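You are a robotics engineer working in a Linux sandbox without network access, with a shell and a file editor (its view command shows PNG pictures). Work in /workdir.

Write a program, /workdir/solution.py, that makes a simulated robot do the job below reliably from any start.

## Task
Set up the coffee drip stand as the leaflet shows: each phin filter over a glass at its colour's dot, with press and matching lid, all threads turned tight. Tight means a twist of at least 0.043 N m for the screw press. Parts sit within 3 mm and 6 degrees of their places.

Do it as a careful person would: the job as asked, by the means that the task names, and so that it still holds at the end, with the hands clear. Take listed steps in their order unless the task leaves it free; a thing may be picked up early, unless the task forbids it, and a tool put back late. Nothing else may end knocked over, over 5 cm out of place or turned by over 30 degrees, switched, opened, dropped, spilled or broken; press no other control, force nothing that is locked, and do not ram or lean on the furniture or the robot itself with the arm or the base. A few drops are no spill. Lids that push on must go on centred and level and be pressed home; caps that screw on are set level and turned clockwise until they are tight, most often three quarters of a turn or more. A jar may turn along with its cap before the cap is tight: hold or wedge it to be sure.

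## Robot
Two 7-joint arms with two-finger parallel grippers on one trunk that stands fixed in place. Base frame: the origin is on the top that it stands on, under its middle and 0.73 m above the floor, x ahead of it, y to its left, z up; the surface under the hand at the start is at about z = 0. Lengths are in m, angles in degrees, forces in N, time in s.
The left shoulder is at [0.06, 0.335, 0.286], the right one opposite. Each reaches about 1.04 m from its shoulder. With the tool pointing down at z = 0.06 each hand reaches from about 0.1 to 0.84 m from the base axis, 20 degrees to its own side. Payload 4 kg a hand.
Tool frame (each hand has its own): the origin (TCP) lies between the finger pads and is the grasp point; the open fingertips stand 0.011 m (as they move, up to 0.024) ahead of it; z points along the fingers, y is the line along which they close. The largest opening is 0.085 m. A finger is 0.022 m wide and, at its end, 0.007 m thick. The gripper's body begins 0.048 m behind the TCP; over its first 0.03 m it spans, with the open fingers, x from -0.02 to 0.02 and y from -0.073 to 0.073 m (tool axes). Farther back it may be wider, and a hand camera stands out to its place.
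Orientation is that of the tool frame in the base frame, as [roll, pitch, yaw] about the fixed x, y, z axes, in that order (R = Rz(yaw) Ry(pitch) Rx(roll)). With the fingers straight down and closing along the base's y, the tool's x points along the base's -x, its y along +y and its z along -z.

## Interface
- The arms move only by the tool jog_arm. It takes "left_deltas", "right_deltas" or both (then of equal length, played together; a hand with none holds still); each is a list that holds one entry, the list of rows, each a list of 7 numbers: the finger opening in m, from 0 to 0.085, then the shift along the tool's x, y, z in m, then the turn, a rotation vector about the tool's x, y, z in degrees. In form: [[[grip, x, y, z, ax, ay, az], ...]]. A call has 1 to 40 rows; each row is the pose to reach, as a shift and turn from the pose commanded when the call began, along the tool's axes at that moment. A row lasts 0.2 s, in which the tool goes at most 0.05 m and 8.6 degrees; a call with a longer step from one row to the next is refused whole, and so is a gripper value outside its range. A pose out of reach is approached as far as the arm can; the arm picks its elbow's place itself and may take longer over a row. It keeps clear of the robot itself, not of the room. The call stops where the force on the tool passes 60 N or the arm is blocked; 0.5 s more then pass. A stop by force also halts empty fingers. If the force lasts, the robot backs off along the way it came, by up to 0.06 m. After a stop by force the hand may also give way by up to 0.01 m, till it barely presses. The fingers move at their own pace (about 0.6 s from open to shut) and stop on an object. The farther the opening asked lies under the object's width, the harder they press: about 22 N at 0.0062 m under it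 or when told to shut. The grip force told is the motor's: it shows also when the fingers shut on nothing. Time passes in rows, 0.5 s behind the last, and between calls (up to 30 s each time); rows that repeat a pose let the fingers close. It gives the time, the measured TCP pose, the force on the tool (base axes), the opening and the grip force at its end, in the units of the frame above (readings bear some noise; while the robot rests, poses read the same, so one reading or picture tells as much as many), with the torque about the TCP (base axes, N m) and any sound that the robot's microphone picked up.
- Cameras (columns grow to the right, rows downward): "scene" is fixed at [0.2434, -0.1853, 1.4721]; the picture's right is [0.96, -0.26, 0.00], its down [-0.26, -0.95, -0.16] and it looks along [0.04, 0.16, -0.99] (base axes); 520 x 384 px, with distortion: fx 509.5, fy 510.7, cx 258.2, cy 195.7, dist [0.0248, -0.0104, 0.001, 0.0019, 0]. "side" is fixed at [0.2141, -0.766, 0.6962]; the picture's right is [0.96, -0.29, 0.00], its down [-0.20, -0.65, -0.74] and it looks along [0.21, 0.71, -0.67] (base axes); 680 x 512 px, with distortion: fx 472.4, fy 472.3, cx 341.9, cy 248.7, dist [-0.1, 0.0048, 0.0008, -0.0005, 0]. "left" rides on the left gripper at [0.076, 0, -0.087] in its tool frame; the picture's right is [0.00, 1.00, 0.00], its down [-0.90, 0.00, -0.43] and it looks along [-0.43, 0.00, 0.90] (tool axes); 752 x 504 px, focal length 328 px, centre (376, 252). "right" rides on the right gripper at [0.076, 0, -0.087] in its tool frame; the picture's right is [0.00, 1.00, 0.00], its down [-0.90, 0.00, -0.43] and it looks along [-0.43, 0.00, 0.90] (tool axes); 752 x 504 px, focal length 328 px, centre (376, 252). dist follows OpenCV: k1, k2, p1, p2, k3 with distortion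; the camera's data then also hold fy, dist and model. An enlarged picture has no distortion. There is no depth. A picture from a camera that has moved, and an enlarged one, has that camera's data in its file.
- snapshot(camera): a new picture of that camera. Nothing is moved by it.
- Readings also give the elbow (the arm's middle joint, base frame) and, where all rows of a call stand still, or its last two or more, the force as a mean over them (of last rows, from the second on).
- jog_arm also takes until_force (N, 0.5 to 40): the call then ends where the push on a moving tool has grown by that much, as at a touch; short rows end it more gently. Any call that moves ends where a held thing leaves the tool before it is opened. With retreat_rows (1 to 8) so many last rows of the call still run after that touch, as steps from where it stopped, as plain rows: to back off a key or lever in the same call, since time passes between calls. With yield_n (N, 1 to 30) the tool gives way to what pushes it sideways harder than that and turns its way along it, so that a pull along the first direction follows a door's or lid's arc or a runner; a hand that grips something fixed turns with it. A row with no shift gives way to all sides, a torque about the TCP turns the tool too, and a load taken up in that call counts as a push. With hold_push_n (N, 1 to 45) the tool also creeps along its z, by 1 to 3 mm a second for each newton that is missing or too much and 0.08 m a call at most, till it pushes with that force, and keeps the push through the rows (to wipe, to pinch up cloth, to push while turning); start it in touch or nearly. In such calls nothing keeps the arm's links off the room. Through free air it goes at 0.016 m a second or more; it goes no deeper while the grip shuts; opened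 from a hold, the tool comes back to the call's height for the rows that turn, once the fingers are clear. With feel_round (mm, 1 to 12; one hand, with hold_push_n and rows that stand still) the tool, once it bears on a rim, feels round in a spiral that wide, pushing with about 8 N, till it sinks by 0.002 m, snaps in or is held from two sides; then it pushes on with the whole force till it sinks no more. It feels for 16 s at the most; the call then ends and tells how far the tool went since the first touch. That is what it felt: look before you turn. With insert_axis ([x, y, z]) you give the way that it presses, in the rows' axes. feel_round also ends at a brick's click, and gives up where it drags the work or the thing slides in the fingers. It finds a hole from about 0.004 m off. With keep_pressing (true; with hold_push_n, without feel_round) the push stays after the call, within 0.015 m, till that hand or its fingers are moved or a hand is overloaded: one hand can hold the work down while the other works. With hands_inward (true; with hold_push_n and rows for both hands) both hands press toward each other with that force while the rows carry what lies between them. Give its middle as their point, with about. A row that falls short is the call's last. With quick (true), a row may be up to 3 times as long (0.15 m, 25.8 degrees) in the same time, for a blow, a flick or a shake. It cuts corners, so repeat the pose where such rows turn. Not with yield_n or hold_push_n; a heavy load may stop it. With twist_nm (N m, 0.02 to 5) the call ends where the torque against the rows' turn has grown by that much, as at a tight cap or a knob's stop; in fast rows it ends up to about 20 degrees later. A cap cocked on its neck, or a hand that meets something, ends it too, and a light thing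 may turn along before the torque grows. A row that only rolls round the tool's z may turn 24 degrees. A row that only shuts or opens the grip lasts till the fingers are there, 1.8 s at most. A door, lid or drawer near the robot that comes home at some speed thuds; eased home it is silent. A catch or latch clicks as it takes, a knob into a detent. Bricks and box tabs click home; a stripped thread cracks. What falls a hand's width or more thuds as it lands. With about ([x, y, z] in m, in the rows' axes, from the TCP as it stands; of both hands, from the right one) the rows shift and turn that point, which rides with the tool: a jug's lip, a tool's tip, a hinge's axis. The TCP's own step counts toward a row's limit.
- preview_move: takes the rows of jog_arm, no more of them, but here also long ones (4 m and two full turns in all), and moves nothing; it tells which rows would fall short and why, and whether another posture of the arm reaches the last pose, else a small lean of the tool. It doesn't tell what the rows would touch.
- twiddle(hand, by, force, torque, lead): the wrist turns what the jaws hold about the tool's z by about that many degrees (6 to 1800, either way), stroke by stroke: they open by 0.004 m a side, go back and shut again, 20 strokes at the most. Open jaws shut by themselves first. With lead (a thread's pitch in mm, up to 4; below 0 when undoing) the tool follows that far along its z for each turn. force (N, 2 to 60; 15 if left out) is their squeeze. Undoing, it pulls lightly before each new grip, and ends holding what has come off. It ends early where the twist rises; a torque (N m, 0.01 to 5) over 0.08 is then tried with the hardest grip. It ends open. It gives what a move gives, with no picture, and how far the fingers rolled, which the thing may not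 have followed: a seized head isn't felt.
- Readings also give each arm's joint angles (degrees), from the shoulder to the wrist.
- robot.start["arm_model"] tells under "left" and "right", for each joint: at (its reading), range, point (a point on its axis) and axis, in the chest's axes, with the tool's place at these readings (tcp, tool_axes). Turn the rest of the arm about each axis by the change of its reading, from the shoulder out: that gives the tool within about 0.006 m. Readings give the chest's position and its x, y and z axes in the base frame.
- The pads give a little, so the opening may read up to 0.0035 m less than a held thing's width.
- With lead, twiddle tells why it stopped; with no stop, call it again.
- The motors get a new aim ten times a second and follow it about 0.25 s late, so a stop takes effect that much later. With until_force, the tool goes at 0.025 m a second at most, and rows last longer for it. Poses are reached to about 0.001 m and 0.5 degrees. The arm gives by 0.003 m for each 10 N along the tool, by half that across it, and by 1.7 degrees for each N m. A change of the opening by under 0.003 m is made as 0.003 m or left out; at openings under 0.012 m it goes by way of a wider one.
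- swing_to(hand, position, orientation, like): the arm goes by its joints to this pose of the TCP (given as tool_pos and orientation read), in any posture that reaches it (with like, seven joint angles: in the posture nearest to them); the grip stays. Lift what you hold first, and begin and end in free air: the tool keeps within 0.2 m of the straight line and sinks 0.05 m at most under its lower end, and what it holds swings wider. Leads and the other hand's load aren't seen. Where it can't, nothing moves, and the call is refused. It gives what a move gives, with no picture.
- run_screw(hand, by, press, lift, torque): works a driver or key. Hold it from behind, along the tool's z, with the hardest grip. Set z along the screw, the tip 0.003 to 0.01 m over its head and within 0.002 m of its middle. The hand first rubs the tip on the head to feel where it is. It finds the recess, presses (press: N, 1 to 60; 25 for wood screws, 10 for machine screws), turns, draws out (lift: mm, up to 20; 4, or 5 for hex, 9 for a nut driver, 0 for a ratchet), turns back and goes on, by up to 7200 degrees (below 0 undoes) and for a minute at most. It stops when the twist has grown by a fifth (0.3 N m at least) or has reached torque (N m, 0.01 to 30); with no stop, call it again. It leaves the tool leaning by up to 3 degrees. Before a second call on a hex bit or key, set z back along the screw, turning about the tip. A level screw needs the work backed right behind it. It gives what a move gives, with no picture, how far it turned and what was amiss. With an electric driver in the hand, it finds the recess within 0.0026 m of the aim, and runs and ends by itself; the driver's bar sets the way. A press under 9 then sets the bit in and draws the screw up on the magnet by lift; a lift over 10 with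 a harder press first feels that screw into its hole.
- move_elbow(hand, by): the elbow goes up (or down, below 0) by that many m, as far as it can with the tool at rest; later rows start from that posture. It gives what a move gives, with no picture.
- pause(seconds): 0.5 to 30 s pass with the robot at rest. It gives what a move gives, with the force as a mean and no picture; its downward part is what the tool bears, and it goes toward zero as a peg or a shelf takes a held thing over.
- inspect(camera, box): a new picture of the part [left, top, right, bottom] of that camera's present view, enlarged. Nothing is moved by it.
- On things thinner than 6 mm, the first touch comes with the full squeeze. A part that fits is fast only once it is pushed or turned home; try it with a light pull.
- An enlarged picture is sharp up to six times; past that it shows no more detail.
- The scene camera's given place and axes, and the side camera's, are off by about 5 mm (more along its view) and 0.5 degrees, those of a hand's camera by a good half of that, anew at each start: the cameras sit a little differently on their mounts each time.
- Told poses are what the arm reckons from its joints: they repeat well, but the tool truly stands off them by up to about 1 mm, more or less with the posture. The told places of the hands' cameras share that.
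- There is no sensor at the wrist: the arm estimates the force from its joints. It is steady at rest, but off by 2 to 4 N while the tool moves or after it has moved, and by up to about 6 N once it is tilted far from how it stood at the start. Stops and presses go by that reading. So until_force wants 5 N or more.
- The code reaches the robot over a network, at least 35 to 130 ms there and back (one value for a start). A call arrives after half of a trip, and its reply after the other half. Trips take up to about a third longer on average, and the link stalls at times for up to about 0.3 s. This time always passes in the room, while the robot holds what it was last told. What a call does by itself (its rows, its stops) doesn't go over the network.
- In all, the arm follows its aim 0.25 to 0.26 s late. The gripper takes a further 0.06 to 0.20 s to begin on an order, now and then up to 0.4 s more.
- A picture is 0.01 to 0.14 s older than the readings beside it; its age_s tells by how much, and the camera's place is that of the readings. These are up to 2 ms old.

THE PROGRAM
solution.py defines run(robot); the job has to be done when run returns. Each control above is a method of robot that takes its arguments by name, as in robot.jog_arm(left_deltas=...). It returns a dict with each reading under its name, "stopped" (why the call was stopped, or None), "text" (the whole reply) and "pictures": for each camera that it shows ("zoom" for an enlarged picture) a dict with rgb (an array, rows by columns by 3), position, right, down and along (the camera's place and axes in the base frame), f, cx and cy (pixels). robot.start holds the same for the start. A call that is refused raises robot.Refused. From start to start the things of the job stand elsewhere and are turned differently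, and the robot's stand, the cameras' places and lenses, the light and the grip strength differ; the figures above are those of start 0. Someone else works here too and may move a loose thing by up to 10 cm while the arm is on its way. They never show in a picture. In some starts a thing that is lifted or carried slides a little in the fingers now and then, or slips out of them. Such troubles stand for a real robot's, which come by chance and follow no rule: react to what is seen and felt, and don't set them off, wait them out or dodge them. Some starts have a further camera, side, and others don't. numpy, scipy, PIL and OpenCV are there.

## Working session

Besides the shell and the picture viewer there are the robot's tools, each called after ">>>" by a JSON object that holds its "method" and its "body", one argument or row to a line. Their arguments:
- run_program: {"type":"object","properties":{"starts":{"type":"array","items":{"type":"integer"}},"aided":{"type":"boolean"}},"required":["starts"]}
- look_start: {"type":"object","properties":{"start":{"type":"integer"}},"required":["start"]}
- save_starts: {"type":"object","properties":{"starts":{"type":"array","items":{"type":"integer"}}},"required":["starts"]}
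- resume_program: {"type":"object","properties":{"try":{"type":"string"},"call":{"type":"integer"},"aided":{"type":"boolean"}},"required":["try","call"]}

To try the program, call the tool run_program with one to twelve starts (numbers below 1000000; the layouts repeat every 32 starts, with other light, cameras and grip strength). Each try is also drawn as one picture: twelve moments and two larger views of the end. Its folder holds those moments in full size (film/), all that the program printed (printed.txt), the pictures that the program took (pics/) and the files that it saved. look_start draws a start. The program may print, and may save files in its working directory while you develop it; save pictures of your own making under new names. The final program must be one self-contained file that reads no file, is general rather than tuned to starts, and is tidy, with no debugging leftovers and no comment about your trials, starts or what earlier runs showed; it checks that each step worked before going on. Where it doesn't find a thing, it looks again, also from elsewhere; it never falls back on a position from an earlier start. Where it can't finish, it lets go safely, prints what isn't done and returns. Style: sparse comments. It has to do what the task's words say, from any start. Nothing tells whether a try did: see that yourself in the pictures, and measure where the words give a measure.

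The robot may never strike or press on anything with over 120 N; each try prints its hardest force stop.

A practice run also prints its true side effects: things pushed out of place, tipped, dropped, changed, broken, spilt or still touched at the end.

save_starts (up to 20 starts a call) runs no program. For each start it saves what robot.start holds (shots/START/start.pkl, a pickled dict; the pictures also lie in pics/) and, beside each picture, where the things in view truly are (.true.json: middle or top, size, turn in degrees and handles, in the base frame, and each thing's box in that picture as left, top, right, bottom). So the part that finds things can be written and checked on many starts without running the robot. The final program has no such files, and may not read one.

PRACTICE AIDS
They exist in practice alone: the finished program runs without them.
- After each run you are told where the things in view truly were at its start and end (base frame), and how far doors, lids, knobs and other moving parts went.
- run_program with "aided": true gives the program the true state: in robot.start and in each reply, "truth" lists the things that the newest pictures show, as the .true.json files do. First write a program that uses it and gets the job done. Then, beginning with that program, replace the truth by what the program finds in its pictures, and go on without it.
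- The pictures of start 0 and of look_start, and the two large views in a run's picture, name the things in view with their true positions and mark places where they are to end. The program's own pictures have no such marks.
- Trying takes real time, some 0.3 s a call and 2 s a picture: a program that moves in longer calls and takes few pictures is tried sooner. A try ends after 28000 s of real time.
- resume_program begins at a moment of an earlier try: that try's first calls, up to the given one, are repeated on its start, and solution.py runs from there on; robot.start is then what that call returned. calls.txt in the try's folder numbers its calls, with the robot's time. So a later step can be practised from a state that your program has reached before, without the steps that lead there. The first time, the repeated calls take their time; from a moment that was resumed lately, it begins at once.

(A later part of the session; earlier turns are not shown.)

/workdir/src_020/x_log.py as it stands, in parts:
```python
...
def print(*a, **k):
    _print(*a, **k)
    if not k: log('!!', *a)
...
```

>>> {"method": "run_program", "body": {
  "starts": [42,49,51,52]
}}

```text
start 42: the program ran to its end; ended at 888 s after 450 calls; force stops 0; side effects: none; picture: runs/022_start42/film.png
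truly, at the start (base frame, m): drip stand middle [0.205, 0.195, 0.059], turned 176.0 degrees; filter shelf middle [0.337, -0.377, 0.021], turned 12.0 degrees; drip glass middle [0.205, -0.155, 0.042], turned -90.0 degrees; gold phin middle [0.305, 0.354, 0.037], turned -90.0 degrees; gold phin lid middle [0.412, 0.484, 0.025], turned -90.0 degrees; drip glass middle [0.305, -0.155, 0.042], turned -90.0 degrees; red phin middle [0.454, 0.241, 0.031], turned -27.0 degrees; red phin lid middle [0.198, 0.484, 0.025], turned -90.0 degrees; drip glass middle [0.405, -0.155, 0.042], turned -90.0 degrees; blue phin middle [0.198, 0.354, 0.037], turned -90.0 degrees; blue phin lid middle [0.305, 0.484, 0.025], turned -90.0 degrees; screw press middle [0.205, -0.242, 0.032], turned -90.0 degrees; screw press middle [0.305, -0.242, 0.032], turned -90.0 degrees; screw press middle [0.405, -0.242, 0.032], turned -90.0 degrees; table chilli sauce bottle flip cap middle [0.38, 0.749, 0.177], turned to -0.0 degrees (shut 0.0, open 150.0); table chilli sauce bottle middle [0.38, 0.75, 0.091], turned 20.0 degrees
truly, at the end (base frame, m): drip stand middle [0.205, 0.195, 0.059], turned 176.0 degrees; filter shelf middle [0.206, 0.196, 0.104], turned -4.0 degrees; drip glass middle [0.205, 0.195, 0.049], turned -93.0 degrees; gold phin middle [0.285, 0.19, 0.131], turned 48.0 degrees; gold phin lid middle [0.285, 0.189, 0.175], turned -146.0 degrees; drip glass middle [0.125, 0.201, 0.049], turned -96.0 degrees; red phin middle [0.206, 0.197, 0.131], turned 124.0 degrees; red phin lid middle [0.207, 0.197, 0.175], turned 177.0 degrees; drip glass middle [0.286, 0.19, 0.049], turned -95.0 degrees; blue phin middle [0.126, 0.202, 0.131], turned 45.0 degrees; blue phin lid middle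 [0.127, 0.201, 0.175], turned 172.0 degrees; screw press middle [0.206, 0.197, 0.15], turned 103.0 degrees; screw press middle [0.285, 0.19, 0.15], turned 152.0 degrees; screw press middle [0.126, 0.202, 0.15], turned 81.0 degrees; table chilli sauce bottle flip cap middle [0.38, 0.749, 0.177], turned to -0.0 degrees (shut 0.0, open 150.0); phin tray middle [0.305, 0.439, 0.007], turned -90.0 degrees
truly, parts that move: table chilli sauce bottle flip cap turns from 0 (shut) to 150 (open) degrees: -0 at the start, -0 to -0 on the way, -0 at the end
The drip stand is set up.

start 49: the program ran to its end; ended at 863 s after 437 calls; force stops 0; side effects: none; picture: runs/022_start49/film.png
truly, at the start (base frame, m): drip stand middle [0.348, 0.078, 0.059], turned -170.0 degrees; filter shelf middle [0.314, -0.385, 0.021], turned -2.0 degrees; drip glass middle [0.221, -0.203, 0.042], turned -92.0 degrees; gold phin middle [0.365, 0.297, 0.037], turned -91.0 degrees; gold phin lid middle [0.473, 0.426, 0.025], turned -91.0 degrees; drip glass middle [0.321, -0.208, 0.042], turned -92.0 degrees; red phin middle [0.472, 0.296, 0.037], turned -91.0 degrees; red phin lid middle [0.259, 0.428, 0.025], turned -91.0 degrees; drip glass middle [0.421, -0.212, 0.042], turned -92.0 degrees; blue phin middle [0.258, 0.298, 0.037], turned -91.0 degrees; blue phin lid middle [0.366, 0.427, 0.025], turned -91.0 degrees; screw press middle [0.218, -0.29, 0.032], turned -92.0 degrees; screw press middle [0.318, -0.294, 0.032], turned -92.0 degrees; screw press middle [0.418, -0.299, 0.032], turned -92.0 degrees; phin tray middle [0.366, 0.382, 0.007], turned -91.0 degrees; table chilli sauce bottle flip cap middle [0.43, 0.699, 0.177], turned to -0.0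 degrees (shut 0.0, open 150.0)
truly, at the end (base frame, m): drip stand middle [0.349, 0.078, 0.059], turned -170.0 degrees; filter shelf middle [0.349, 0.078, 0.104], turned 10.0 degrees; drip glass middle [0.27, 0.063, 0.049], turned -95.0 degrees; gold phin middle [0.429, 0.093, 0.131], turned 36.0 degrees; gold phin lid middle [0.43, 0.092, 0.175], turned -146.0 degrees; drip glass middle [0.349, 0.078, 0.049], turned -61.0 degrees; red phin middle [0.35, 0.078, 0.131], turned 65.0 degrees; red phin lid middle [0.351, 0.077, 0.175], turned -144.0 degrees; drip glass middle [0.428, 0.092, 0.049], turned -78.0 degrees; blue phin middle [0.271, 0.065, 0.131], turned 71.0 degrees; blue phin lid middle [0.271, 0.064, 0.175], turned -150.0 degrees; screw press middle [0.35, 0.078, 0.15], turned 171.0 degrees; screw press middle [0.271, 0.065, 0.15], turned 118.0 degrees; screw press middle [0.429, 0.093, 0.15], turned 132.0 degrees; table chilli sauce bottle flip cap middle [0.43, 0.699, 0.177], turned to -0.0 degrees (shut 0.0, open 150.0); table chilli sauce bottle middle [0.43, 0.7, 0.091], turned 20.0 degrees
truly, parts that move: table chilli sauce bottle flip cap turns from 0 (shut) to 150 (open) degrees: -0 at the start, -0 to -0 on the way, -0 at the end
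The drip stand is set up.

start 51: the program ran to its end; ended at 923 s after 460 calls; force stops 0; side effects: none; picture: runs/022_start51/film.png
truly, at the start (base frame, m): drip stand middle [0.271, 0.1, 0.059], turned -29.0 degrees; filter shelf middle [0.289, -0.364, 0.021], turned -156.0 degrees; drip glass middle [0.207, -0.153, 0.042], turned -91.0 degrees; gold phin middle [0.305, 0.354, 0.037], turned -90.0 degrees; gold phin lid middle [0.412, 0.484, 0.025], turned -90.0 degrees; drip glass middle [0.307, -0.155, 0.042], turned -91.0 degrees; red phin middle [0.435, 0.347, 0.037], turned 96.0 degrees; red phin lid middle [0.198, 0.484, 0.025], turned -90.0 degrees; drip glass middle [0.407, -0.156, 0.042], turned -91.0 degrees; blue phin middle [0.198, 0.354, 0.037], turned -90.0 degrees; blue phin lid middle [0.305, 0.484, 0.025], turned -90.0 degrees; screw press middle [0.205, -0.24, 0.032], turned -91.0 degrees; screw press middle [0.305, -0.242, 0.032], turned -91.0 degrees; screw press middle [0.405, -0.243, 0.032], turned -91.0 degrees; table chilli sauce bottle flip cap middle [0.38, 0.749, 0.177], turned to -0.0 degrees (shut 0.0, open 150.0); phin tray middle [0.305, 0.439, 0.007], turned -90.0 degrees
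truly, at the end (base frame, m): drip stand middle [0.271, 0.1, 0.059], turned -29.0 degrees; filter shelf middle [0.272, 0.101, 0.104], turned -29.0 degrees; drip glass middle [0.27, 0.101, 0.049], turned -128.0 degrees; gold phin middle [0.201, 0.141, 0.131], turned 25.0 degrees; gold phin lid middle [0.201, 0.14, 0.175], turned -178.0 degrees; drip glass middle [0.341, 0.06, 0.049], turned -112.0 degrees; red phin middle [0.272, 0.102, 0.131], turned -142.0 degrees; red phin lid middle [0.272, 0.102, 0.175], turned -174.0 degrees; drip glass middle [0.201, 0.14, 0.049], turned -4.0 degrees; blue phin middle [0.341, 0.063, 0.131], turned 32.0 degrees; blue phin lid middle [0.341, 0.062, 0.175], turned -172.0 degrees; screw press middle [0.272, 0.102, 0.15], turned 131.0 degrees; screw press middle [0.201, 0.141, 0.15], turned 150.0 degrees; screw press middle [0.341, 0.063, 0.15], turned 139.0 degrees; table chilli sauce bottle flip cap middle [0.38, 0.749, 0.177], turned to -0.0 degrees (shut 0.0, open 150.0); phin tray middle [0.305, 0.439, 0.007], turned -90.0 degrees
truly, parts that move: table chilli sauce bottle flip cap turns from 0 (shut) to 150 (open) degrees: -0 at the start, -0 to -0 on the way, -0 at the end
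The drip stand is set up.

start 52: the program ran to its end; ended at 893 s after 448 calls; force stops 0; side effects: none; picture: runs/022_start52/film.png
truly, at the start (base frame, m): drip stand middle [0.321, 0.069, 0.059], turned -14.0 degrees; filter shelf middle [0.303, -0.38, 0.021], turned 178.0 degrees; drip glass middle [0.238, -0.197, 0.042], turned -94.0 degrees; gold phin middle [0.35, 0.278, 0.037], turned -86.0 degrees; gold phin lid middle [0.447, 0.416, 0.025], turned -86.0 degrees; drip glass middle [0.338, -0.203, 0.042], turned -94.0 degrees; red phin middle [0.463, 0.258, 0.037], turned -87.0 degrees; red phin lid middle [0.234, 0.4, 0.025], turned -86.0 degrees; drip glass middle [0.438, -0.21, 0.042], turned -94.0 degrees; blue phin middle [0.243, 0.27, 0.037], turned -86.0 degrees; blue phin lid middle [0.34, 0.408, 0.025], turned -86.0 degrees; screw press middle [0.233, -0.284, 0.032], turned -94.0 degrees; screw press middle [0.333, -0.29, 0.032], turned -94.0 degrees; screw press middle [0.432, -0.296, 0.032], turned -94.0 degrees; drip stand leaflet middle [0.669, -0.186, 0.133], turned -82.0 degrees; table chilli sauce bottle flip cap middle [0.43, 0.699, 0.177], turned to -0.0 degrees (shut 0.0, open 150.0)
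truly, at the end (base frame, m): drip stand middle [0.321, 0.069, 0.059], turned -14.0 degrees; filter shelf middle [0.322, 0.069, 0.104], turned 166.0 degrees; drip glass middle [0.321, 0.07, 0.049], turned -96.0 degrees; gold phin middle [0.244, 0.087, 0.131], turned 15.0 degrees; gold phin lid middle [0.244, 0.087, 0.175], turned -153.0 degrees; drip glass middle [0.399, 0.05, 0.049], turned -98.0 degrees; red phin middle [0.321, 0.069, 0.131], turned 53.0 degrees; red phin lid middle [0.322, 0.069, 0.175], turned -149.0 degrees; drip glass middle [0.243, 0.088, 0.049], turned -90.0 degrees; blue phin middle [0.399, 0.048, 0.131], turned 74.0 degrees; blue phin lid middle [0.4, 0.048, 0.175], turned -141.0 degrees; screw press middle [0.321, 0.069, 0.15], turned 111.0 degrees; screw press middle [0.244, 0.087, 0.15], turned 121.0 degrees; screw press middle [0.399, 0.048, 0.15], turned 132.0 degrees; table chilli sauce bottle flip cap middle [0.43, 0.699, 0.177], turned to -0.0 degrees (shut 0.0, open 150.0); table chilli sauce bottle middle [0.43, 0.7, 0.091], turned 20.0 degrees
truly, parts that move: table chilli sauce bottle flip cap turns from 0 (shut) to 150 (open) degrees: -0 at the start, -0 to -0 on the way, -0 at the end
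The drip stand is set up.
```

```bash
cd /workdir; grep "screw\|stroke" runs/022_start42/log.txt | cut -c1-210 | tail -28; grep -h "sits" runs/022_start*/log.txt | awk '{$1="";print}' | tr -d '[]' | awk '{d=sqrt($2*$2+$3*$3); if(d>m)m=d; if($5>t)t=$5} END{print m,t}'; grep -h "STOP\|short" runs/022_start*/log.txt | cut -c1-200
```

```text
459   stroke 5.5 9.7 0.0172 [-1.9  0.2  1.2] [ 38.9  56.8 -68.2  68.7  51.4  84.9 108.1] [0.37 0.4  1.16] [ 0.2 -0.1 -0.1]
470   stroke 5.4 9.8 0.0172 [-1.8 -0.8  0.8] [ 38.6  57.6 -69.8  68.6  52.9  85.8 107.5] [-0.97 -0.06  0.66] [ 0.2 -0.2 -0.1]
512 screw left 4.624545638715969
525   stroke 4.5 12.6 0.018 [ 0.4 -0.9 -1.7] [-62.4 -40.4 -59.8 134.9 -36.2  71.6 -74. ] [-0.22  0.16  0.38] [-0.5  -0.    0.02]
535   stroke 3.2 8.4 0.0172 [ 2.   0.6 -0.4] [-64.8 -43.1 -58.7 135.3 -37.6  74.  -70.4] [ 0.11 -0.1   1.36] [-0.5  -0.1  -0.18]
546   stroke 3.1 6.4 0.0176 [0.9 2.6 0.1] [-64.1 -42.1 -58.7 135.4 -37.3  73.3 -70.8] [ 0.36 -0.58  0.04] [-0.4  -0.5   0.02]
556   stroke 3.4 10.6 0.018 [ 2.1  0.  -0.4] [-65.1 -42.6 -59.1 135.2 -37.7  73.8 -70.6] [-0.45  0.44  0.22] [-0.2  -0.4  -0.38]
570   stroke 3.0 8.1 0.0176 [ 0.6  1.7 -1.5] [-65.9 -43.8 -58.9 135.2 -38.1  74.8 -69.3] [-0.24 -0.55  0.4 ] [-0.1  -0.2  -0.28]
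580   stroke 3.0 9.5 0.0176 [ 0.9  0.4 -2.8] [-65.5 -42.2 -59.9 135.2 -37.5  73.3 -70.9] [0.62 0.76 0.58] [ 0.1  -0.2  -0.48]
591   stroke 3.0 9.1 0.018 [ 1.2 -0.8 -1.3] [-66.1 -44.  -59.1 135.5 -38.3  74.6 -69.3] [-0.21 -0.84  1.06] [-0.2   0.   -0.38]
601   stroke 3.0 7.7 0.0176 [ 0.4  2.  -0.4] [-65.2 -41.8 -60.2 135.4 -37.7  72.8 -71.1] [-0.42  0.14  0.54] [ 0.1  -0.4  -0.28]
602 screw left -0.26545382979345844
616   stroke 3.0 7.9 0.0172 [-0.1  0.4  0.6] [-66.2 -43.3 -60.  135.2 -37.9  74.  -69.9] [0.38 0.25 0.46] [ 0.1   0.3  -0.06]
627   stroke 3.1 7.4 0.0172 [ 0.9 -1.3 -0.7] [-65.9 -43.1 -60.1 135.2 -37.9  73.8 -70.1] [-0.7   0.02  0.56] [-0.    0.2   0.14]
638   stroke 3.1 6.0 0.0176 [ 0.4  1.9 -1. ] [-65.7 -42.7 -60.  135.5 -37.7  73.3 -70.5] [0.68 0.28 0.66] [-0.1   0.1  -0.26]
684 screw left 4.528753101626922
694   stroke 4.5 12.6 0.0176 [ 2.2  2.6 -1. ] [-48.7 -51.4 -43.4 140.8 -32.7  82.5 -54.3] [-1.16  0.83  0.49] [-0.2   0.2  -0.46]
704   stroke 3.4 7.1 0.018 [ 0.6 -1.1 -0.8] [-49.8 -51.9 -42.9 141.1 -32.5  83.1 -52.5] [ 0.48 -0.48  0.77] [-0.    0.2   0.04]
714   stroke 3.4 9.7 0.018 [ 1.3 -0.2 -3.1] [-48.4 -50.7 -43.5 141.1 -32.5  82.  -54.3] [-0.32  0.02  0.25] [ 0.   -0.   -0.06]
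724   stroke 3.0 7.4 0.0176 [ 0.1 -0.7 -0.9] [-48.9 -51.6 -43.1 141.3 -32.7  82.3 -53.4] [ 0.41 -0.36  0.83] [-0.3   0.2   0.05]
737   stroke 3.0 7.6 0.018 [0.5 1.2 1. ] [-48.2 -50.7 -44.  141.2 -32.6  81.5 -55.2] [ 0.09 -0.39  0.81] [ 0.    0.3  -0.46]
746   stroke 3.3 10.1 0.0176 [-1.   0.4 -0.7] [-50.3 -52.5 -43.2 141.3 -33.   83.1 -52.4] [-0.11  0.07  0.59] [-0.1   0.3  -0.46]
756   stroke 3.0 8.3 0.0176 [ 0.5  1.6 -0.4] [-50.1 -52.1 -43.4 141.4 -32.9  82.7 -52.6] [0.6  0.   0.07] [-0.1   0.3  -0.36]
766   stroke 3.0 7.3 0.018 [-0.8 -0.3 -1.4] [-50.5 -52.3 -43.8 141.5 -33.2  82.9 -52.6] [-0.64 -0.01  0.95] [ 0.1   0.2  -0.56]
768 screw left -0.12871134578505347
781   stroke 3.0 6.9 0.018 [ 0.   1.6 -2.2] [-50.1 -51.9 -43.5 141.7 -33.3  82.3 -52.5] [-0.11  0.77  0.86] [-0.2   0.   -0.32]
791   stroke 3.0 9.2 0.0176 [ 1.3  1.6 -0.6] [-49.8 -51.9 -43.6 141.6 -33.2  82.3 -52.4] [0.11 0.41 0.76] [-0.2   0.1  -0.02]
801   stroke 3.0 5.6 0.0172 [-0.5  0.1  0. ] [-49.8 -52.  -43.  141.9 -33.2  82.4 -52.1] [ 0.03 -0.8   0.86] [-0.4  -0.2  -0.23]
1.51954 0.791378535206002
66 short [-2.07  2.01 -1.8 ] [-0.2  -0.    0.38] [ 41.6  38.7 -36.2  62.5  21.8  84.8  76. ] : 0.0852
861 short [-2.83 -1.94 -1.51] [ 0.33 -0.34 -0.49] [-42.1  18.8   4.3 132.2   1.8  44.    9. ] dth: 0.0272
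901 short [0.03 1.88 2.44] [-0.1  -0.14 -0.02] [  5.6  11.9 -45.4 101.8   9.   70.3  -8.8] 0.0272
```

View /workdir/runs/022_start42/film.png

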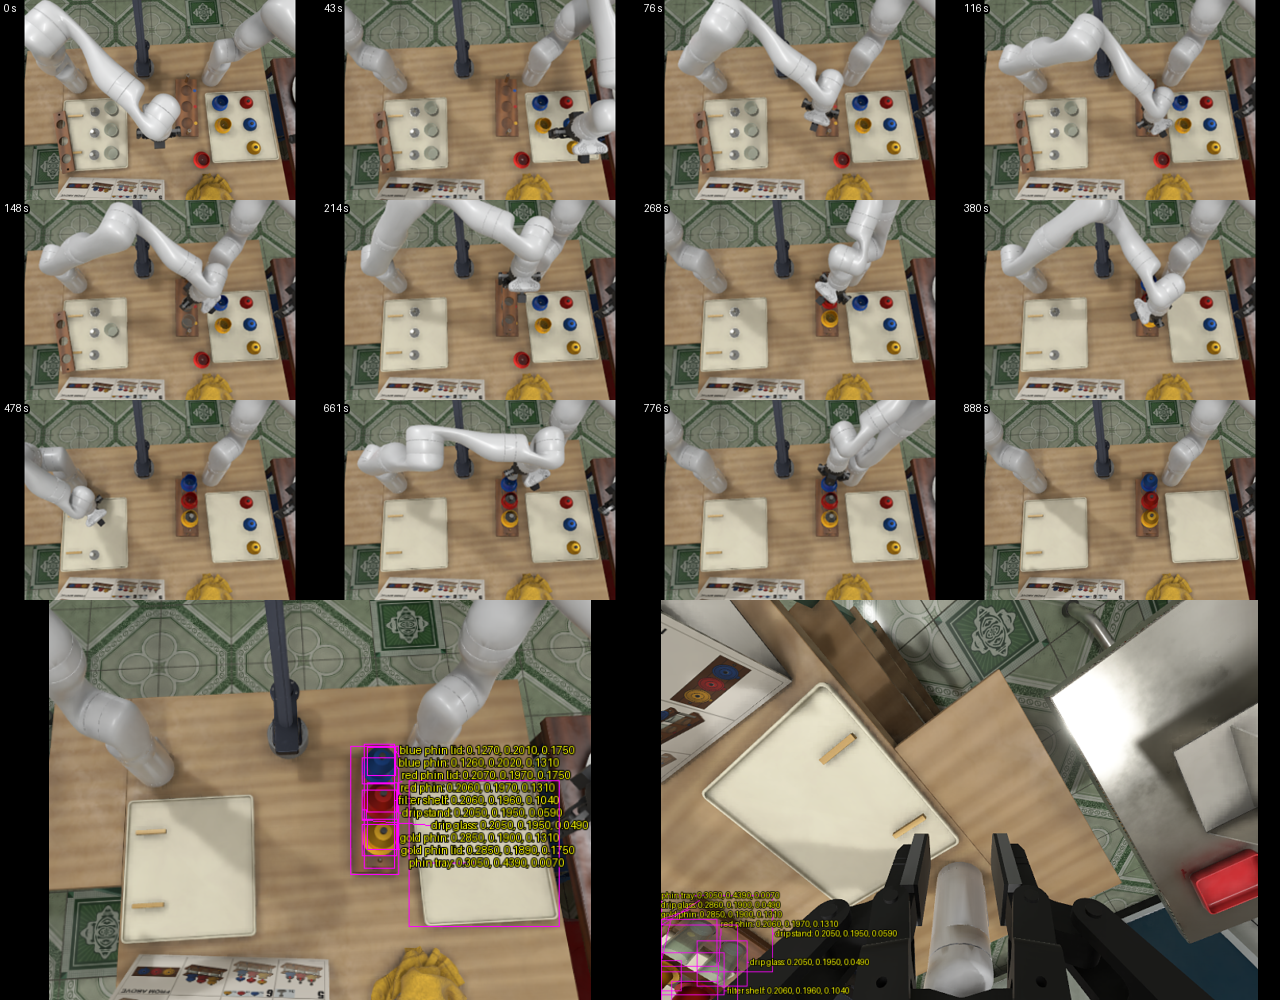

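```bash
cd /workdir; cat src/z_exp3.py src/z_exp4.py; for r in 011 012 013 014; do echo == $r; tail -n 22 runs/${r}_start0/printed.txt | cut -c1-200; done; grep -n "" runs/022_start49/calls.txt | sed -n 190,200p | cut -c1-260
```

```text
def run(robot):
    job=restore(robot,STATE); h=job.right
    phin=[t for t in job.things if str(t)=='red phin'][0]
    def rel(): return phin.pose.to_local((h.pose@h.held).p)/MM
    def tr():
        T=robot.snapshot(camera='right')['truth']
        a=[t for t in T if t['name']=='red phin'][0]; b=[t for t in T if t['name']=='screw press' and t['centre'][2]>0.1][0]
        print('     phin',a['centre'],a['yaw'],a['tilt'],'press',b['centre'],b['yaw'],b['foot_top_z'],'REL',(b['yaw']-a['yaw'])%360)
        return b['foot_top_z'][0]
    h.load=None
    def show(r):
        h.note(r)
        print(r['t'],rel(),h.force,h.torque,h.opening,r['right_grasp_force'],round(h.joints[6]/DEG),[l[:150] for l in r['text'].split('\n') if not l.startswith(('left','right','chest','t:'))])
    def rows(rs,**kw): show(robot.jog_arm(right_deltas=[rs],**kw))
    tr()
    base=h.pose
    for d,by,tq,f in ((4,15,0.06,22),(4,15,0.06,22),(4,30,0.06,22),(4,30,0.06,22),(4,30,0.05,22),(4,30,0.08,22),(0,30,0.06,22),(4,30,0.06,15),(4,30,0.06,30),(4,30,0.1,22)):
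        d*=MM
        print('push',d/MM,by,tq,f)
        rows([[0,0,0,d,0,0,0]]*3)
        show(robot.twiddle(hand='right',by=by,force=f,torque=tq,lead=0.8))
        tr()
        h.grip=0.025
        h.jog([base.raised(0.001)]); h.jog([base])
        rows([[0,0,0,0,0,0,0]])

np.set_printoptions(precision=2, suppress=True, linewidth=200)
def park(job,h):
    if h.pose.p[2]<0.31: h.move(h.pose.raised(0.32-h.pose.p[2]))
    place=Pose((0.3,h.side*0.5,0.32),FLIP); b=h.bearing(place)/DEG
    r=h.note(h.robot.swing_to(hand=h.name,position=place.p.tolist(),orientation=[180,0,b],like=[-h.side*b,0,0,110,0,70,0]))
    print(h.name,r['t'],r['stopped'],h.joints/DEG,h.pose.p)
def shot(h,x,y,z,yaw):
    h.move(Pose((x,y,z),pointing_down(yaw*DEG))); h.look(); print(h.name,x,y,z,yaw,h.joints/DEG)
def run(robot):
    job=Job(robot); R,L=job.hands
    print(R.joints/DEG,R.pose.p,L.joints/DEG,L.pose.p)
    park(job,L); park(job,R)
    shot(R,0.38,-0.38,0.31,180)
    shot(R,0.38,-0.22,0.31,180)
    shot(R,0.33,-0.26,0.31,270)
    shot(R,0.33,0.02,0.31,180)
    shot(R,0.3,0.12,0.31,270)
    park(job,R)
    shot(L,0.4,0.44,0.31,180)
    shot(L,0.4,0.3,0.31,180)
    shot(L,0.35,0.33,0.31,90)
== 011
       screw press [318.  81. 153.] 139.0 [0.127, 0.179] {'tilt': 1}
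    open -2.1000000000000183
309.0 roll -10 [ 0.03 -2.19 20.83] [ 1.6 -1.2  0.5] [0.19 0.26 0.15] 0.0254 139.1 []
310.8 roll 0 [ 0.12 -2.16 20.53] [ 1.4 -2.3  6.2] [0.16 0.29 0.14] 0.0175 139.1 []
319.7 roll 279 [ 0.36 -2.01 19.41] [-0.4 -2.3  8.7] [0.2  0.08 0.1 ] 0.0175 -102.4 []
    sank 1.0999999999999899
       red phin [318.  81. 131.] -103.0 [0.1, 0.162] {'tilt': 0}
       screw press [318.  81. 152.] -139.0 [0.126, 0.178] {'tilt': 0}
    open 2.0000000000000018
325.7 roll -242 [ 0.17 -1.47 16.93] [ 1.1 -1.7 -0.8] [0.4  0.24 0.11] 0.0254 104.3 []
327.6 roll 0 [-0.15 -1.78 17.13] [ 1.2 -3.6  5.8] [0.29 0.25 0.16] 0.0175 104.3 []
334.6 roll 244 [ 0.47 -2.04 15.71] [ 0.2 -4.   8. ] [0.28 0.36 0.1 ] 0.0175 -105.7 []
    sank 1.4000000000000123
       red phin [318.  81. 131.] -103.0 [0.1, 0.162] {'tilt': 0}
       screw press [318.  81. 152.] -21.0 [0.126, 0.178] {'tilt': 0}
    open 1.0999999999999899
341.0 roll -246 [-1.15 -2.33 15.34] [ 1.1 -1.1  4.2] [ 0.3   0.12 -0.1 ] 0.0246 106.0 []
343.5 roll 0 [-0.22 -1.31 14.13] [-0.2 -2.7  6. ] [ 0.34  0.22 -0.02] 0.0175 106.0 []
344.3 roll 246 [-0.22 -1.25 14.13] [ 0.6 -1.5  0.4] [0.21 0.16 0.06] 0.0175 104.5 ['stopped in row 1 (right hand): the torque grew by the amount']
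    sank 0.0
       red phin [318.  81. 131.] 107.0 [0.1, 0.162] {'tilt': 0}
       screw press [318.  81. 152.] -174.0 [0.126, 0.178] {'tilt': 0}
== 012
     phin [0.319, 0.081, 0.131] -178.0 0 press [0.319, 0.081, 0.15] -118.0 [0.124, 0.176]
503.6 [ 0.7  -2.19 22.8 ] [-0.9 -4.9  5.5] [0.35 0.02 0.09] 0.0172 -116 []
508.5 [ 0.32 -2.28 23.8 ] [ 1.5 -2.1 -0.3] [0.26 0.31 0.04] 0.0257 76 []
     phin [0.319, 0.081, 0.131] -87.0 0 press [0.319, 0.081, 0.15] -27.0 [0.124, 0.176]
515.1 [ 0.62 -0.73 23.41] [ 1.2 -2.   5.5] [0.09 0.33 0.13] 0.0172 -114 []
520.0 [ 1.03 -0.05 23.41] [ 0.6 -2.  -0.7] [0.28 0.22 0.08] 0.0257 77 []
     phin [0.318, 0.081, 0.131] 2.0 0 press [0.318, 0.081, 0.15] 62.0 [0.124, 0.176]
526.4 [-0.01 -2.   23.2 ] [ 0.7 -0.5  4.7] [0.12 0.04 0.05] 0.0172 -116 []
531.3 [ 0.16 -0.93 25.01] [ 0.6 -1.3 -0.7] [0.24 0.08 0.06] 0.0257 77 []
     phin [0.317, 0.08, 0.131] 93.0 0 press [0.317, 0.08, 0.15] 153.0 [0.124, 0.176]
537.7 [-0.54 -1.69 22.41] [ 0.6 -2.6  6.2] [0.21 0.22 0.11] 0.0172 -114 []
542.6 [ 0.24 -0.91 23.01] [-0.1 -0.3 -1.3] [-0.05  0.04 -0.05] 0.0257 77 []
     phin [0.318, 0.08, 0.131] -177.0 0 press [0.318, 0.08, 0.15] -117.0 [0.124, 0.176]
549.0 [ 0.46 -2.37 23.01] [ 0.3 -2.2  4.1] [ 0.29 -0.06  0.07] 0.0175 -116 []
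553.9 [-0.16 -1.49 24.71] [ 1.3 -2.  -1.3] [0.38 0.22 0.03] 0.0257 76 []
     phin [0.318, 0.081, 0.131] -88.0 0 press [0.318, 0.081, 0.15] -28.0 [0.124, 0.176]
560.5 [ 0.76 -1.37 22.41] [-0.6 -3.1  4.2] [ 0.12  0.13 -0.04] 0.0175 -115 []
565.4 [ 0.19 -0.2  23.31] [ 0.4 -0.8 -0.9] [-0.01 -0.07 -0.02] 0.0257 77 []
     phin [0.318, 0.081, 0.131] 1.0 0 press [0.318, 0.081, 0.15] 61.0 [0.124, 0.176]
572.0 [ 1.26 -1.55 23.1 ] [ 0.7 -3.2  5.1] [0.17 0.16 0.01] 0.0172 -116 []
576.9 [ 0.76 -1.19 24.2 ] [ 0.7 -2.6 -0.7] [0.29 0.13 0.14] 0.0257 76 []
     phin [0.317, 0.081, 0.131] 94.0 0 press [0.317, 0.081, 0.15] 153.0 [0.124, 0.176]
== 013
359.7 [ 1.73 -1.97 22.1 ] [ 1.4 -2.3 11.8] [0.33 0.3  0.21] 0.0175 21.8 10 []
     phin [0.318, 0.081, 0.131] 165.0 0 press [0.318, 0.081, 0.15] -135.0 [0.124, 0.176] REL 60.0
361.3 [ 1.08 -0.38 24.81] [ 0.2 -2.7  0.5] [0.44 0.03 0.11] 0.0257 0.0 28 []
362.5 [ 1.25 -1.27 24.81] [ 1.8 -2.1  0.4] [ 0.29  0.3  -0.02] 0.0179 21.8 28 []
push 10.0
363.7 [ 1.14 -1.57 24.01] [ 1.3 -4.2 17.1] [0.42 0.25 0.15] 0.0179 22.2 28 []
365.2 [ 1.45 -1.79 20.61] [ 0.8 -2.  10.6] [0.17 0.16 0.08] 0.0172 21.7 10 []
     phin [0.319, 0.081, 0.131] 164.0 0 press [0.319, 0.081, 0.15] -137.0 [0.124, 0.176] REL 59.0
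366.9 [ 1.49 -0.97 24.01] [-0.5 -3.3  0.6] [ 0.55 -0.17  0.09] 0.0257 0.1 27 []
368.0 [ 1.59 -0.94 23.91] [-0.7 -3.5  0.9] [ 0.52 -0.12  0.1 ] 0.0179 21.7 27 []
push 13.0
369.2 [ 1.56 -1.62 21.41] [-0.5 -6.1 17.9] [0.53 0.09 0.05] 0.0179 22.1 27 []
370.8 [ 1.42 -1.99 17.9 ] [ 0.  -2.3 10.5] [ 0.28 -0.12  0.27] 0.0172 21.5 8 []
     phin [0.319, 0.08, 0.131] 163.0 0 press [0.319, 0.08, 0.15] -137.0 [0.124, 0.176] REL 60.0
372.4 [ 1.6  -0.92 24.61] [ 0.3 -2.9 -0.1] [0.51 0.13 0.15] 0.0254 0.1 27 []
373.6 [ 1.38 -0.81 24.51] [ 0.2 -3.4 -0.2] [0.55 0.13 0.14] 0.0179 21.8 27 []
push 16.0
374.8 [ 1.67 -1.55 18.6 ] [-1.7 -4.5 18.9] [ 0.21 -0.03  0.09] 0.0175 21.8 27 []
376.4 [ 1.14 -1.9  14.6 ] [ 0.5 -3.  11.6] [ 0.29 -0.09  0.17] 0.0172 21.8 8 []
     phin [0.319, 0.08, 0.131] 163.0 0 press [0.319, 0.08, 0.15] -138.0 [0.124, 0.176] REL 59.0
378.2 [ 1.69 -0.17 24.81] [ 3.2 -2.1 -1. ] [0.24 0.51 0.02] 0.0254 0.0 26 []
379.1 [ 1.81 -0.23 24.71] [ 3.1 -2.  -0.8] [ 0.24  0.52 -0.03] 0.0179 22.3 26 []
== 014
346.0 [ 1.54 -1.75 25.3 ] [ 1.8 -0.9 -0.9] [0.17 0.44 0.14] 0.0179 22.4 76 []
push 4.0 30 0.06 22
347.2 [ 1.53 -1.75 25.21] [ 1.2 -3.4  7.2] [0.21 0.34 0.15] 0.0179 21.4 76 []
352.1 [ 1.39 -0.65 25.21] [-0.7 -1.7 -1. ] [ 0.06 -0.18  0.02] 0.0277 0.0 53 ['fingers rolled: 30.0', 'strokes: 1']
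     phin [0.318, 0.08, 0.131] -145.0 0 press [0.318, 0.08, 0.15] -62.0 [0.124, 0.176] REL 83.0
Traceback (most recent call last):
  File "solution.py", line 742, in run
    h.jog([base.raised(0.001)]); h.jog([base])
    ~~~~~^^^^^^^^^^^^^^^^^^^^^^
  File "solution.py", line 489, in jog
    stopped = self.note(self.robot.jog_arm(**self.rows(poses[i:i + 40]), **options))['stopped']
                        ~~~~~~~~~~~~~~~~~~^^^^^^^^^^^^^^^^^^^^^^^^^^^^^^^^^^^^^^^^^
Refused: row 1 steps farther than a row can; nothing moved
190:190 294.1 s inspect
191:191 294.9 s jog_arm
192:192 295.8 s jog_arm
193:193 296.6 s jog_arm
194:194 297.4 s jog_arm
195:195 299.1 s jog_arm
196:196 299.4 s inspect
197:197 300.7 s jog_arm
198:198 304.2 s jog_arm
199:199 304.3 s snapshot
200:200 305.4 s jog_arm
```

```bash
cd /workdir; grep "screw\|stroke" runs/022_start49/log.txt | cut -c1-170 | head -14; awk '$2>395 && $2<480' runs/022_start49/calls.txt | tr '\n' ';'
```

```text
323 screw right 4.412007794555916
338   stroke 4.5 4.8 0.0177 [-0.2  0.4 -1.6] [ 19.7  57.7 -72.1  69.9  53.8  86.4 106.2] [-0.26 -0.55  1.07] [-0.1  -0.2   0.08]
348   stroke 4.8 4.5 0.018 [-1.3 -0.5 -1.8] [ 19.5  58.4 -73.4  70.   54.9  86.9 105.5] [0.49 0.38 0.95] [-0.2  -0.1   0.08]
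359   stroke 5.2 8.3 0.0177 [-1.1 -0.5 -0.8] [ 19.7  57.7 -72.   69.8  53.7  86.3 106.2] [-0.43 -0.78 -0.27] [-0.2  -0.1   0.18]
370   stroke 4.9 6.7 0.0177 [-1.4 -0.4 -0.9] [ 19.6  58.7 -73.4  69.8  54.9  87.1 105.6] [0.54 0.7  1.41] [-0.1   0.1   0.08]
384   stroke 5.0 6.8 0.018 [-1.7  0.6 -2.5] [ 19.8  57.6 -71.7  70.2  53.7  86.1 106.2] [ 0.57 -0.11  0.09] [-0.   -0.2  -0.12]
395   stroke 4.8 6.4 0.0177 [-2.   0.6 -1.2] [ 19.7  58.6 -73.2  69.6  54.9  87.2 106. ] [-0.56  0.01  0.17] [ 0.1  -0.   -0.12]
406   stroke 4.8 6.6 0.0177 [-0.4 -0.1 -0.2] [ 20.7  56.2 -67.9  69.8  50.8  84.4 108.1] [-0.15 -0.03  1.05] [ 0.2  -0.   -0.22]
416   stroke 5.1 6.5 0.018 [-0.8 -0.7  0. ] [ 20.5  56.  -67.8  70.2  50.6  84.  107.7] [ 0.34 -0.55  0.73] [0.1  0.   0.08]
418 screw right -0.43658503396065346
432   stroke 5.4 8.1 0.0177 [-0.6  0.6 -0.6] [ 20.3  56.  -68.   70.4  50.5  83.8 108. ] [ 0.3  -0.06  0.36] [-0.2   0.   -0.16]
442   stroke 5.2 8.0 0.0171 [-1.2 -0.2 -1.5] [ 20.4  56.1 -67.8  70.1  50.5  83.9 108. ] [-0.29  0.45  1.06] [-0.1   0.1  -0.16]
453   stroke 4.9 7.4 0.0177 [-2.1  0.1 -1.5] [ 20.1  56.  -68.1  70.3  50.5  83.8 108.2] [-0.12 -0.54 -0.04] [-0.3   0.1  -0.26]
491 screw right 4.397007633820824
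233 400.1 s jog_arm;234 405.6 s jog_arm;235 411.1 s jog_arm;236 416.5 s jog_arm;237 417.6 s jog_arm;238 417.7 s inspect;239 418.6 s jog_arm;240 419.4 s jog_arm;241 420.2 s jog_arm;242 421.0 s jog_arm;243 426.4 s jog_arm;244 431.6 s jog_arm;245 437.2 s jog_arm;246 442.5 s jog_arm;247 448.1 s jog_arm;248 453.3 s jog_arm;249 454.3 s jog_arm;250 461.1 s jog_arm;251 461.2 s inspect;252 462.0 s jog_arm;253 462.8 s jog_arm;254 463.6 s jog_arm;255 465.4 s jog_arm;256 465.5 s inspect;257 467.2 s jog_arm;258 471.8 s jog_arm;259 471.9 s snapshot;260 472.9 s jog_arm;261 475.1 s jog_arm;262 475.2 s inspect;263 476.1 s jog_arm;264 476.9 s jog_arm;265 477.7 s jog_arm;266 478.5 s jog_arm;
```

```bash
cd /workdir; cat > solution.py <<'EOF'
import numpy as np
np.set_printoptions(precision=2, suppress=True, linewidth=200)
def run(robot):
    def jog(rows, **k): return robot.jog_arm(right_deltas=[[list(map(float, r)) for r in rows]], **k)
    j7 = lambda r: r['right_joint angles'][6]
    def back(r, j0, dz):
        a = j7(r) - j0
        jog([(0.027, 0, 0, dz, 0, 0, 0)] * 2 + [(0.027, 0, 0, dz, 0, 0, a * t / 8) for t in range(1, 9)])
    for mode, grip, depth in (('air', 0.027, 0), ('nopush', 0, 0), ('push', 0, 0.005)):
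        for limit in (0.043, 0.07, 0.1, 0.15, 0.2):
            out = []
            for rep in range(4):
                r0 = jog([(grip, 0, 0, 0, 0, 0, 0)] * 2 + [(grip, 0, 0, depth, 0, 0, 0)] * 3)
                r = jog([(grip, 0, 0, 0, 0, 0, 3 * t) for t in range(1, 21)], twist_nm=limit)
                out.append(f"{'S' if r['stopped'] else '-'}{j7(r0) - j7(r):.0f}({r0['right_force'][2]:.0f}N {r['right_torque'][2] - r0['right_torque'][2]:+.2f})")
                back(r, j7(r0), -depth)
            print(mode, limit, *out)
EOF
```

```text
(no output)
```

>>> {"method": "resume_program", "body": {
  "try": "022_start49",
  "call": 248
}}

```text
start 49: the program ran to its end; ended at 914 s after 180 calls; force stops 0; side effects: none; picture: runs/023_start49/film.png
truly, at the start (base frame, m): drip stand middle [0.348, 0.078, 0.059], turned -170.0 degrees; filter shelf middle [0.314, -0.385, 0.021], turned -2.0 degrees; drip glass middle [0.221, -0.203, 0.042], turned -92.0 degrees; gold phin middle [0.365, 0.297, 0.037], turned -91.0 degrees; gold phin lid middle [0.473, 0.426, 0.025], turned -91.0 degrees; drip glass middle [0.321, -0.208, 0.042], turned -92.0 degrees; red phin middle [0.472, 0.296, 0.037], turned -91.0 degrees; red phin lid middle [0.259, 0.428, 0.025], turned -91.0 degrees; drip glass middle [0.421, -0.212, 0.042], turned -92.0 degrees; blue phin middle [0.258, 0.298, 0.037], turned -91.0 degrees; blue phin lid middle [0.366, 0.427, 0.025], turned -91.0 degrees; screw press middle [0.218, -0.29, 0.032], turned -92.0 degrees; screw press middle [0.318, -0.294, 0.032], turned -92.0 degrees; screw press middle [0.418, -0.299, 0.032], turned -92.0 degrees; phin tray middle [0.366, 0.382, 0.007], turned -91.0 degrees; table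 chilli sauce bottle flip cap middle [0.43, 0.699, 0.177], turned to -0.0 degrees (shut 0.0, open 150.0)
truly, at the end (base frame, m): drip stand middle [0.349, 0.078, 0.059], turned -170.0 degrees; filter shelf middle [0.349, 0.078, 0.104], turned 10.0 degrees; drip glass middle [0.27, 0.063, 0.049], turned -95.0 degrees; gold phin middle [0.428, 0.093, 0.131], turned 119.0 degrees; gold phin lid middle [0.473, 0.426, 0.025], turned -91.0 degrees; drip glass middle [0.349, 0.078, 0.049], turned -61.0 degrees; red phin middle [0.35, 0.077, 0.131], turned -113.0 degrees; red phin lid middle [0.259, 0.428, 0.025], turned -91.0 degrees; drip glass middle [0.428, 0.092, 0.049], turned -78.0 degrees; blue phin middle [0.271, 0.064, 0.131], turned -102.0 degrees; blue phin lid middle [0.366, 0.427, 0.025], turned -91.0 degrees; screw press middle [0.218, -0.29, 0.032], turned -92.0 degrees; screw press middle [0.318, -0.294, 0.032], turned -92.0 degrees; screw press middle [0.428, 0.093, 0.15], turned -144.0 degrees; table chilli sauce bottle flip cap middle [0.43, 0.699, 0.177], turned to -0.0 degrees (shut 0.0, open 150.0); yellow t-shirt middle [0.664, 0.201, 0.034], its own corners (two of the hem, then the upper outer ends) [[0.733, 0.201, 0.002], [0.676, 0.202, 0.001], [0.636, 0.295, 0.001], [0.723, 0.12, 0.005]], the middle of its top edge [0.572, 0.207, 0.002], 21% lying open
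truly, parts that move: table chilli sauce bottle flip cap turns from 0 (shut) to 150 (open) degrees: -0 at the start, -0 to -0 on the way, -0 at the end
air 0.043 S3(-2N +0.06) S32(-2N +0.14) S36(-2N -0.08) S4(-1N +0.13)
air 0.07 S5(-3N +0.13) S41(-3N +0.06) S6(-1N +0.17) S12(-0N +0.07)
air 0.1 S4(-1N +0.02) S39(-2N +0.12) S3(-2N +0.02) S20(-1N +0.09)
air 0.15 S8(-2N +0.28) S29(-0N +0.22) S19(-1N +0.13) S18(-2N +0.19)
air 0.2 -54(-2N -0.15) S19(0N +0.23) S24(-1N +0.20) -53(-0N +0.07)
nopush 0.043 S1(-1N -0.09) S16(-1N -0.13) S3(-1N +0.03) S18(-1N -0.08)
nopush 0.07 S6(-1N +0.11) -52(-3N -0.07) S8(-2N -0.01) S10(-0N -0.03)
nopush 0.1 S4(-2N +0.24) S40(-2N +0.08) S12(-1N +0.17) S5(-2N +0.10)
nopush 0.15 -52(-1N -0.16) S16(-1N +0.12) -53(-1N -0.05) -53(0N -0.18)
nopush 0.2 -54(-2N -0.02) -52(-2N +0.01) S47(-1N +0.30) -52(-2N -0.07)
push 0.043 S7(7N +0.04) S0(6N -0.04) S1(6N +0.07) S29(4N -0.19)
push 0.07 S51(-2N -0.02) -53(-1N -0.14) S16(-1N +0.09) -53(-2N +0.06)
push 0.1 S40(0N +0.18) S38(-1N +0.10) S11(-1N +0.16) S27(-2N +0.13)
push 0.15 -53(-1N -0.18) -53(-1N -0.11) -53(-2N -0.15) -53(-1N -0.39)
push 0.2 -53(-2N -0.39) -53(-1N -0.07) -53(-1N -0.06) -53(0N -0.24)
```

```bash
cd /workdir; cat > solution.py <<'EOF'
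import numpy as np
def run(robot):
    def jog(rows, **k): return robot.jog_arm(right_deltas=[[list(map(float, r)) for r in rows]], **k)
    z0 = robot.start['right_tool_pos'][2]
    j0 = robot.start['right_joint angles'][6]
    data = {0: [], 1: []}
    for rep in range(10):
        push = rep % 2
        r = jog([(0, 0, 0, 0, 0, 0, 0)] * 2 + [(0, 0, 0, 0.005 * push, 0, 0, 0)] * 3)
        T, F = [], []
        for k in range(40):
            r = jog([(0, 0, 0, 0, 0, 0, 6)])
            T.append(r['right_torque'][2]); F.append(r['right_force'][2])
        data[push] += T
        print(push, 'torque %.3f sd %.3f force %.1f' % (np.mean(T), np.std(T), np.mean(F)), r['right_tool_pos'][2] - z0)
        jog([(0, 0, 0, -0.005 * push, 0, 0, 0)] + [(0.027, 0, 0, -0.005 * push, 0, 0, 0)] * 2)
        r = jog([(0.027, 0, 0, 0, 0, 0, -20 * t) for t in range(1, 13)])
        r = jog([(0.027, 0, 0, r['right_tool_pos'][2] - z0, 0, 0, 0)] * 2)
    print('difference', np.mean(data[1]) - np.mean(data[0]), '+-', np.sqrt(np.var(data[0]) / 200 + np.var(data[1]) / 200))
EOF
```

```text
(no output)
```

>>> {"method": "resume_program", "body": {
  "try": "022_start49",
  "call": 248
}}

```text
start 49: the program ran to its end; ended at 866 s after 440 calls; force stops 0; side effects: none; picture: runs/024_start49/film.png
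truly, at the start (base frame, m): drip stand middle [0.348, 0.078, 0.059], turned -170.0 degrees; filter shelf middle [0.314, -0.385, 0.021], turned -2.0 degrees; drip glass middle [0.221, -0.203, 0.042], turned -92.0 degrees; gold phin middle [0.365, 0.297, 0.037], turned -91.0 degrees; gold phin lid middle [0.473, 0.426, 0.025], turned -91.0 degrees; drip glass middle [0.321, -0.208, 0.042], turned -92.0 degrees; red phin middle [0.472, 0.296, 0.037], turned -91.0 degrees; red phin lid middle [0.259, 0.428, 0.025], turned -91.0 degrees; drip glass middle [0.421, -0.212, 0.042], turned -92.0 degrees; blue phin middle [0.258, 0.298, 0.037], turned -91.0 degrees; blue phin lid middle [0.366, 0.427, 0.025], turned -91.0 degrees; screw press middle [0.218, -0.29, 0.032], turned -92.0 degrees; screw press middle [0.318, -0.294, 0.032], turned -92.0 degrees; screw press middle [0.418, -0.299, 0.032], turned -92.0 degrees; phin tray middle [0.366, 0.382, 0.007], turned -91.0 degrees; table chilli sauce bottle flip cap middle [0.43, 0.699, 0.177], turned to -0.0 degrees (shut 0.0, open 150.0)
truly, at the end (base frame, m): drip stand middle [0.349, 0.078, 0.059], turned -170.0 degrees; filter shelf middle [0.349, 0.078, 0.104], turned 10.0 degrees; drip glass middle [0.27, 0.063, 0.049], turned -95.0 degrees; gold phin middle [0.429, 0.092, 0.131], turned 171.0 degrees; gold phin lid middle [0.473, 0.426, 0.025], turned -91.0 degrees; drip glass middle [0.349, 0.078, 0.049], turned -61.0 degrees; red phin middle [0.35, 0.078, 0.131], turned -113.0 degrees; red phin lid middle [0.259, 0.428, 0.025], turned -91.0 degrees; drip glass middle [0.428, 0.092, 0.049], turned -78.0 degrees; blue phin middle [0.271, 0.064, 0.131], turned -102.0 degrees; blue phin lid middle [0.366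, 0.427, 0.025], turned -91.0 degrees; screw press middle [0.218, -0.29, 0.032], turned -92.0 degrees; screw press middle [0.318, -0.294, 0.032], turned -92.0 degrees; screw press middle [0.429, 0.092, 0.15], turned -93.0 degrees; table chilli sauce bottle flip cap middle [0.43, 0.699, 0.177], turned to -0.0 degrees (shut 0.0, open 150.0); yellow t-shirt middle [0.664, 0.201, 0.034], its own corners (two of the hem, then the upper outer ends) [[0.733, 0.201, 0.002], [0.676, 0.202, 0.001], [0.636, 0.295, 0.001], [0.723, 0.12, 0.005]], the middle of its top edge [0.572, 0.207, 0.002], 21% lying open
truly, parts that move: table chilli sauce bottle flip cap turns from 0 (shut) to 150 (open) degrees: -0 at the start, -0 to -0 on the way, -0 at the end
0 torque 0.226 sd 0.118 force -1.3 -0.00020000000000000573
1 torque 0.279 sd 0.081 force 5.7 -0.0010000000000000009
0 torque 0.225 sd 0.100 force -1.0 0.00040000000000001146
1 torque 0.310 sd 0.090 force 6.6 -9.999999999998899e-05
0 torque 0.247 sd 0.077 force -1.6 0.00010000000000001674
1 torque 0.267 sd 0.096 force 5.9 -0.00020000000000000573
0 torque 0.233 sd 0.093 force -1.3 0.0
1 torque 0.316 sd 0.091 force 5.6 -0.0003999999999999837
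0 torque 0.236 sd 0.086 force -1.4 0.00040000000000001146
1 torque 0.323 sd 0.091 force 6.6 0.00010000000000001674
difference 0.06585000000000005 +- 0.009435930664221734
```

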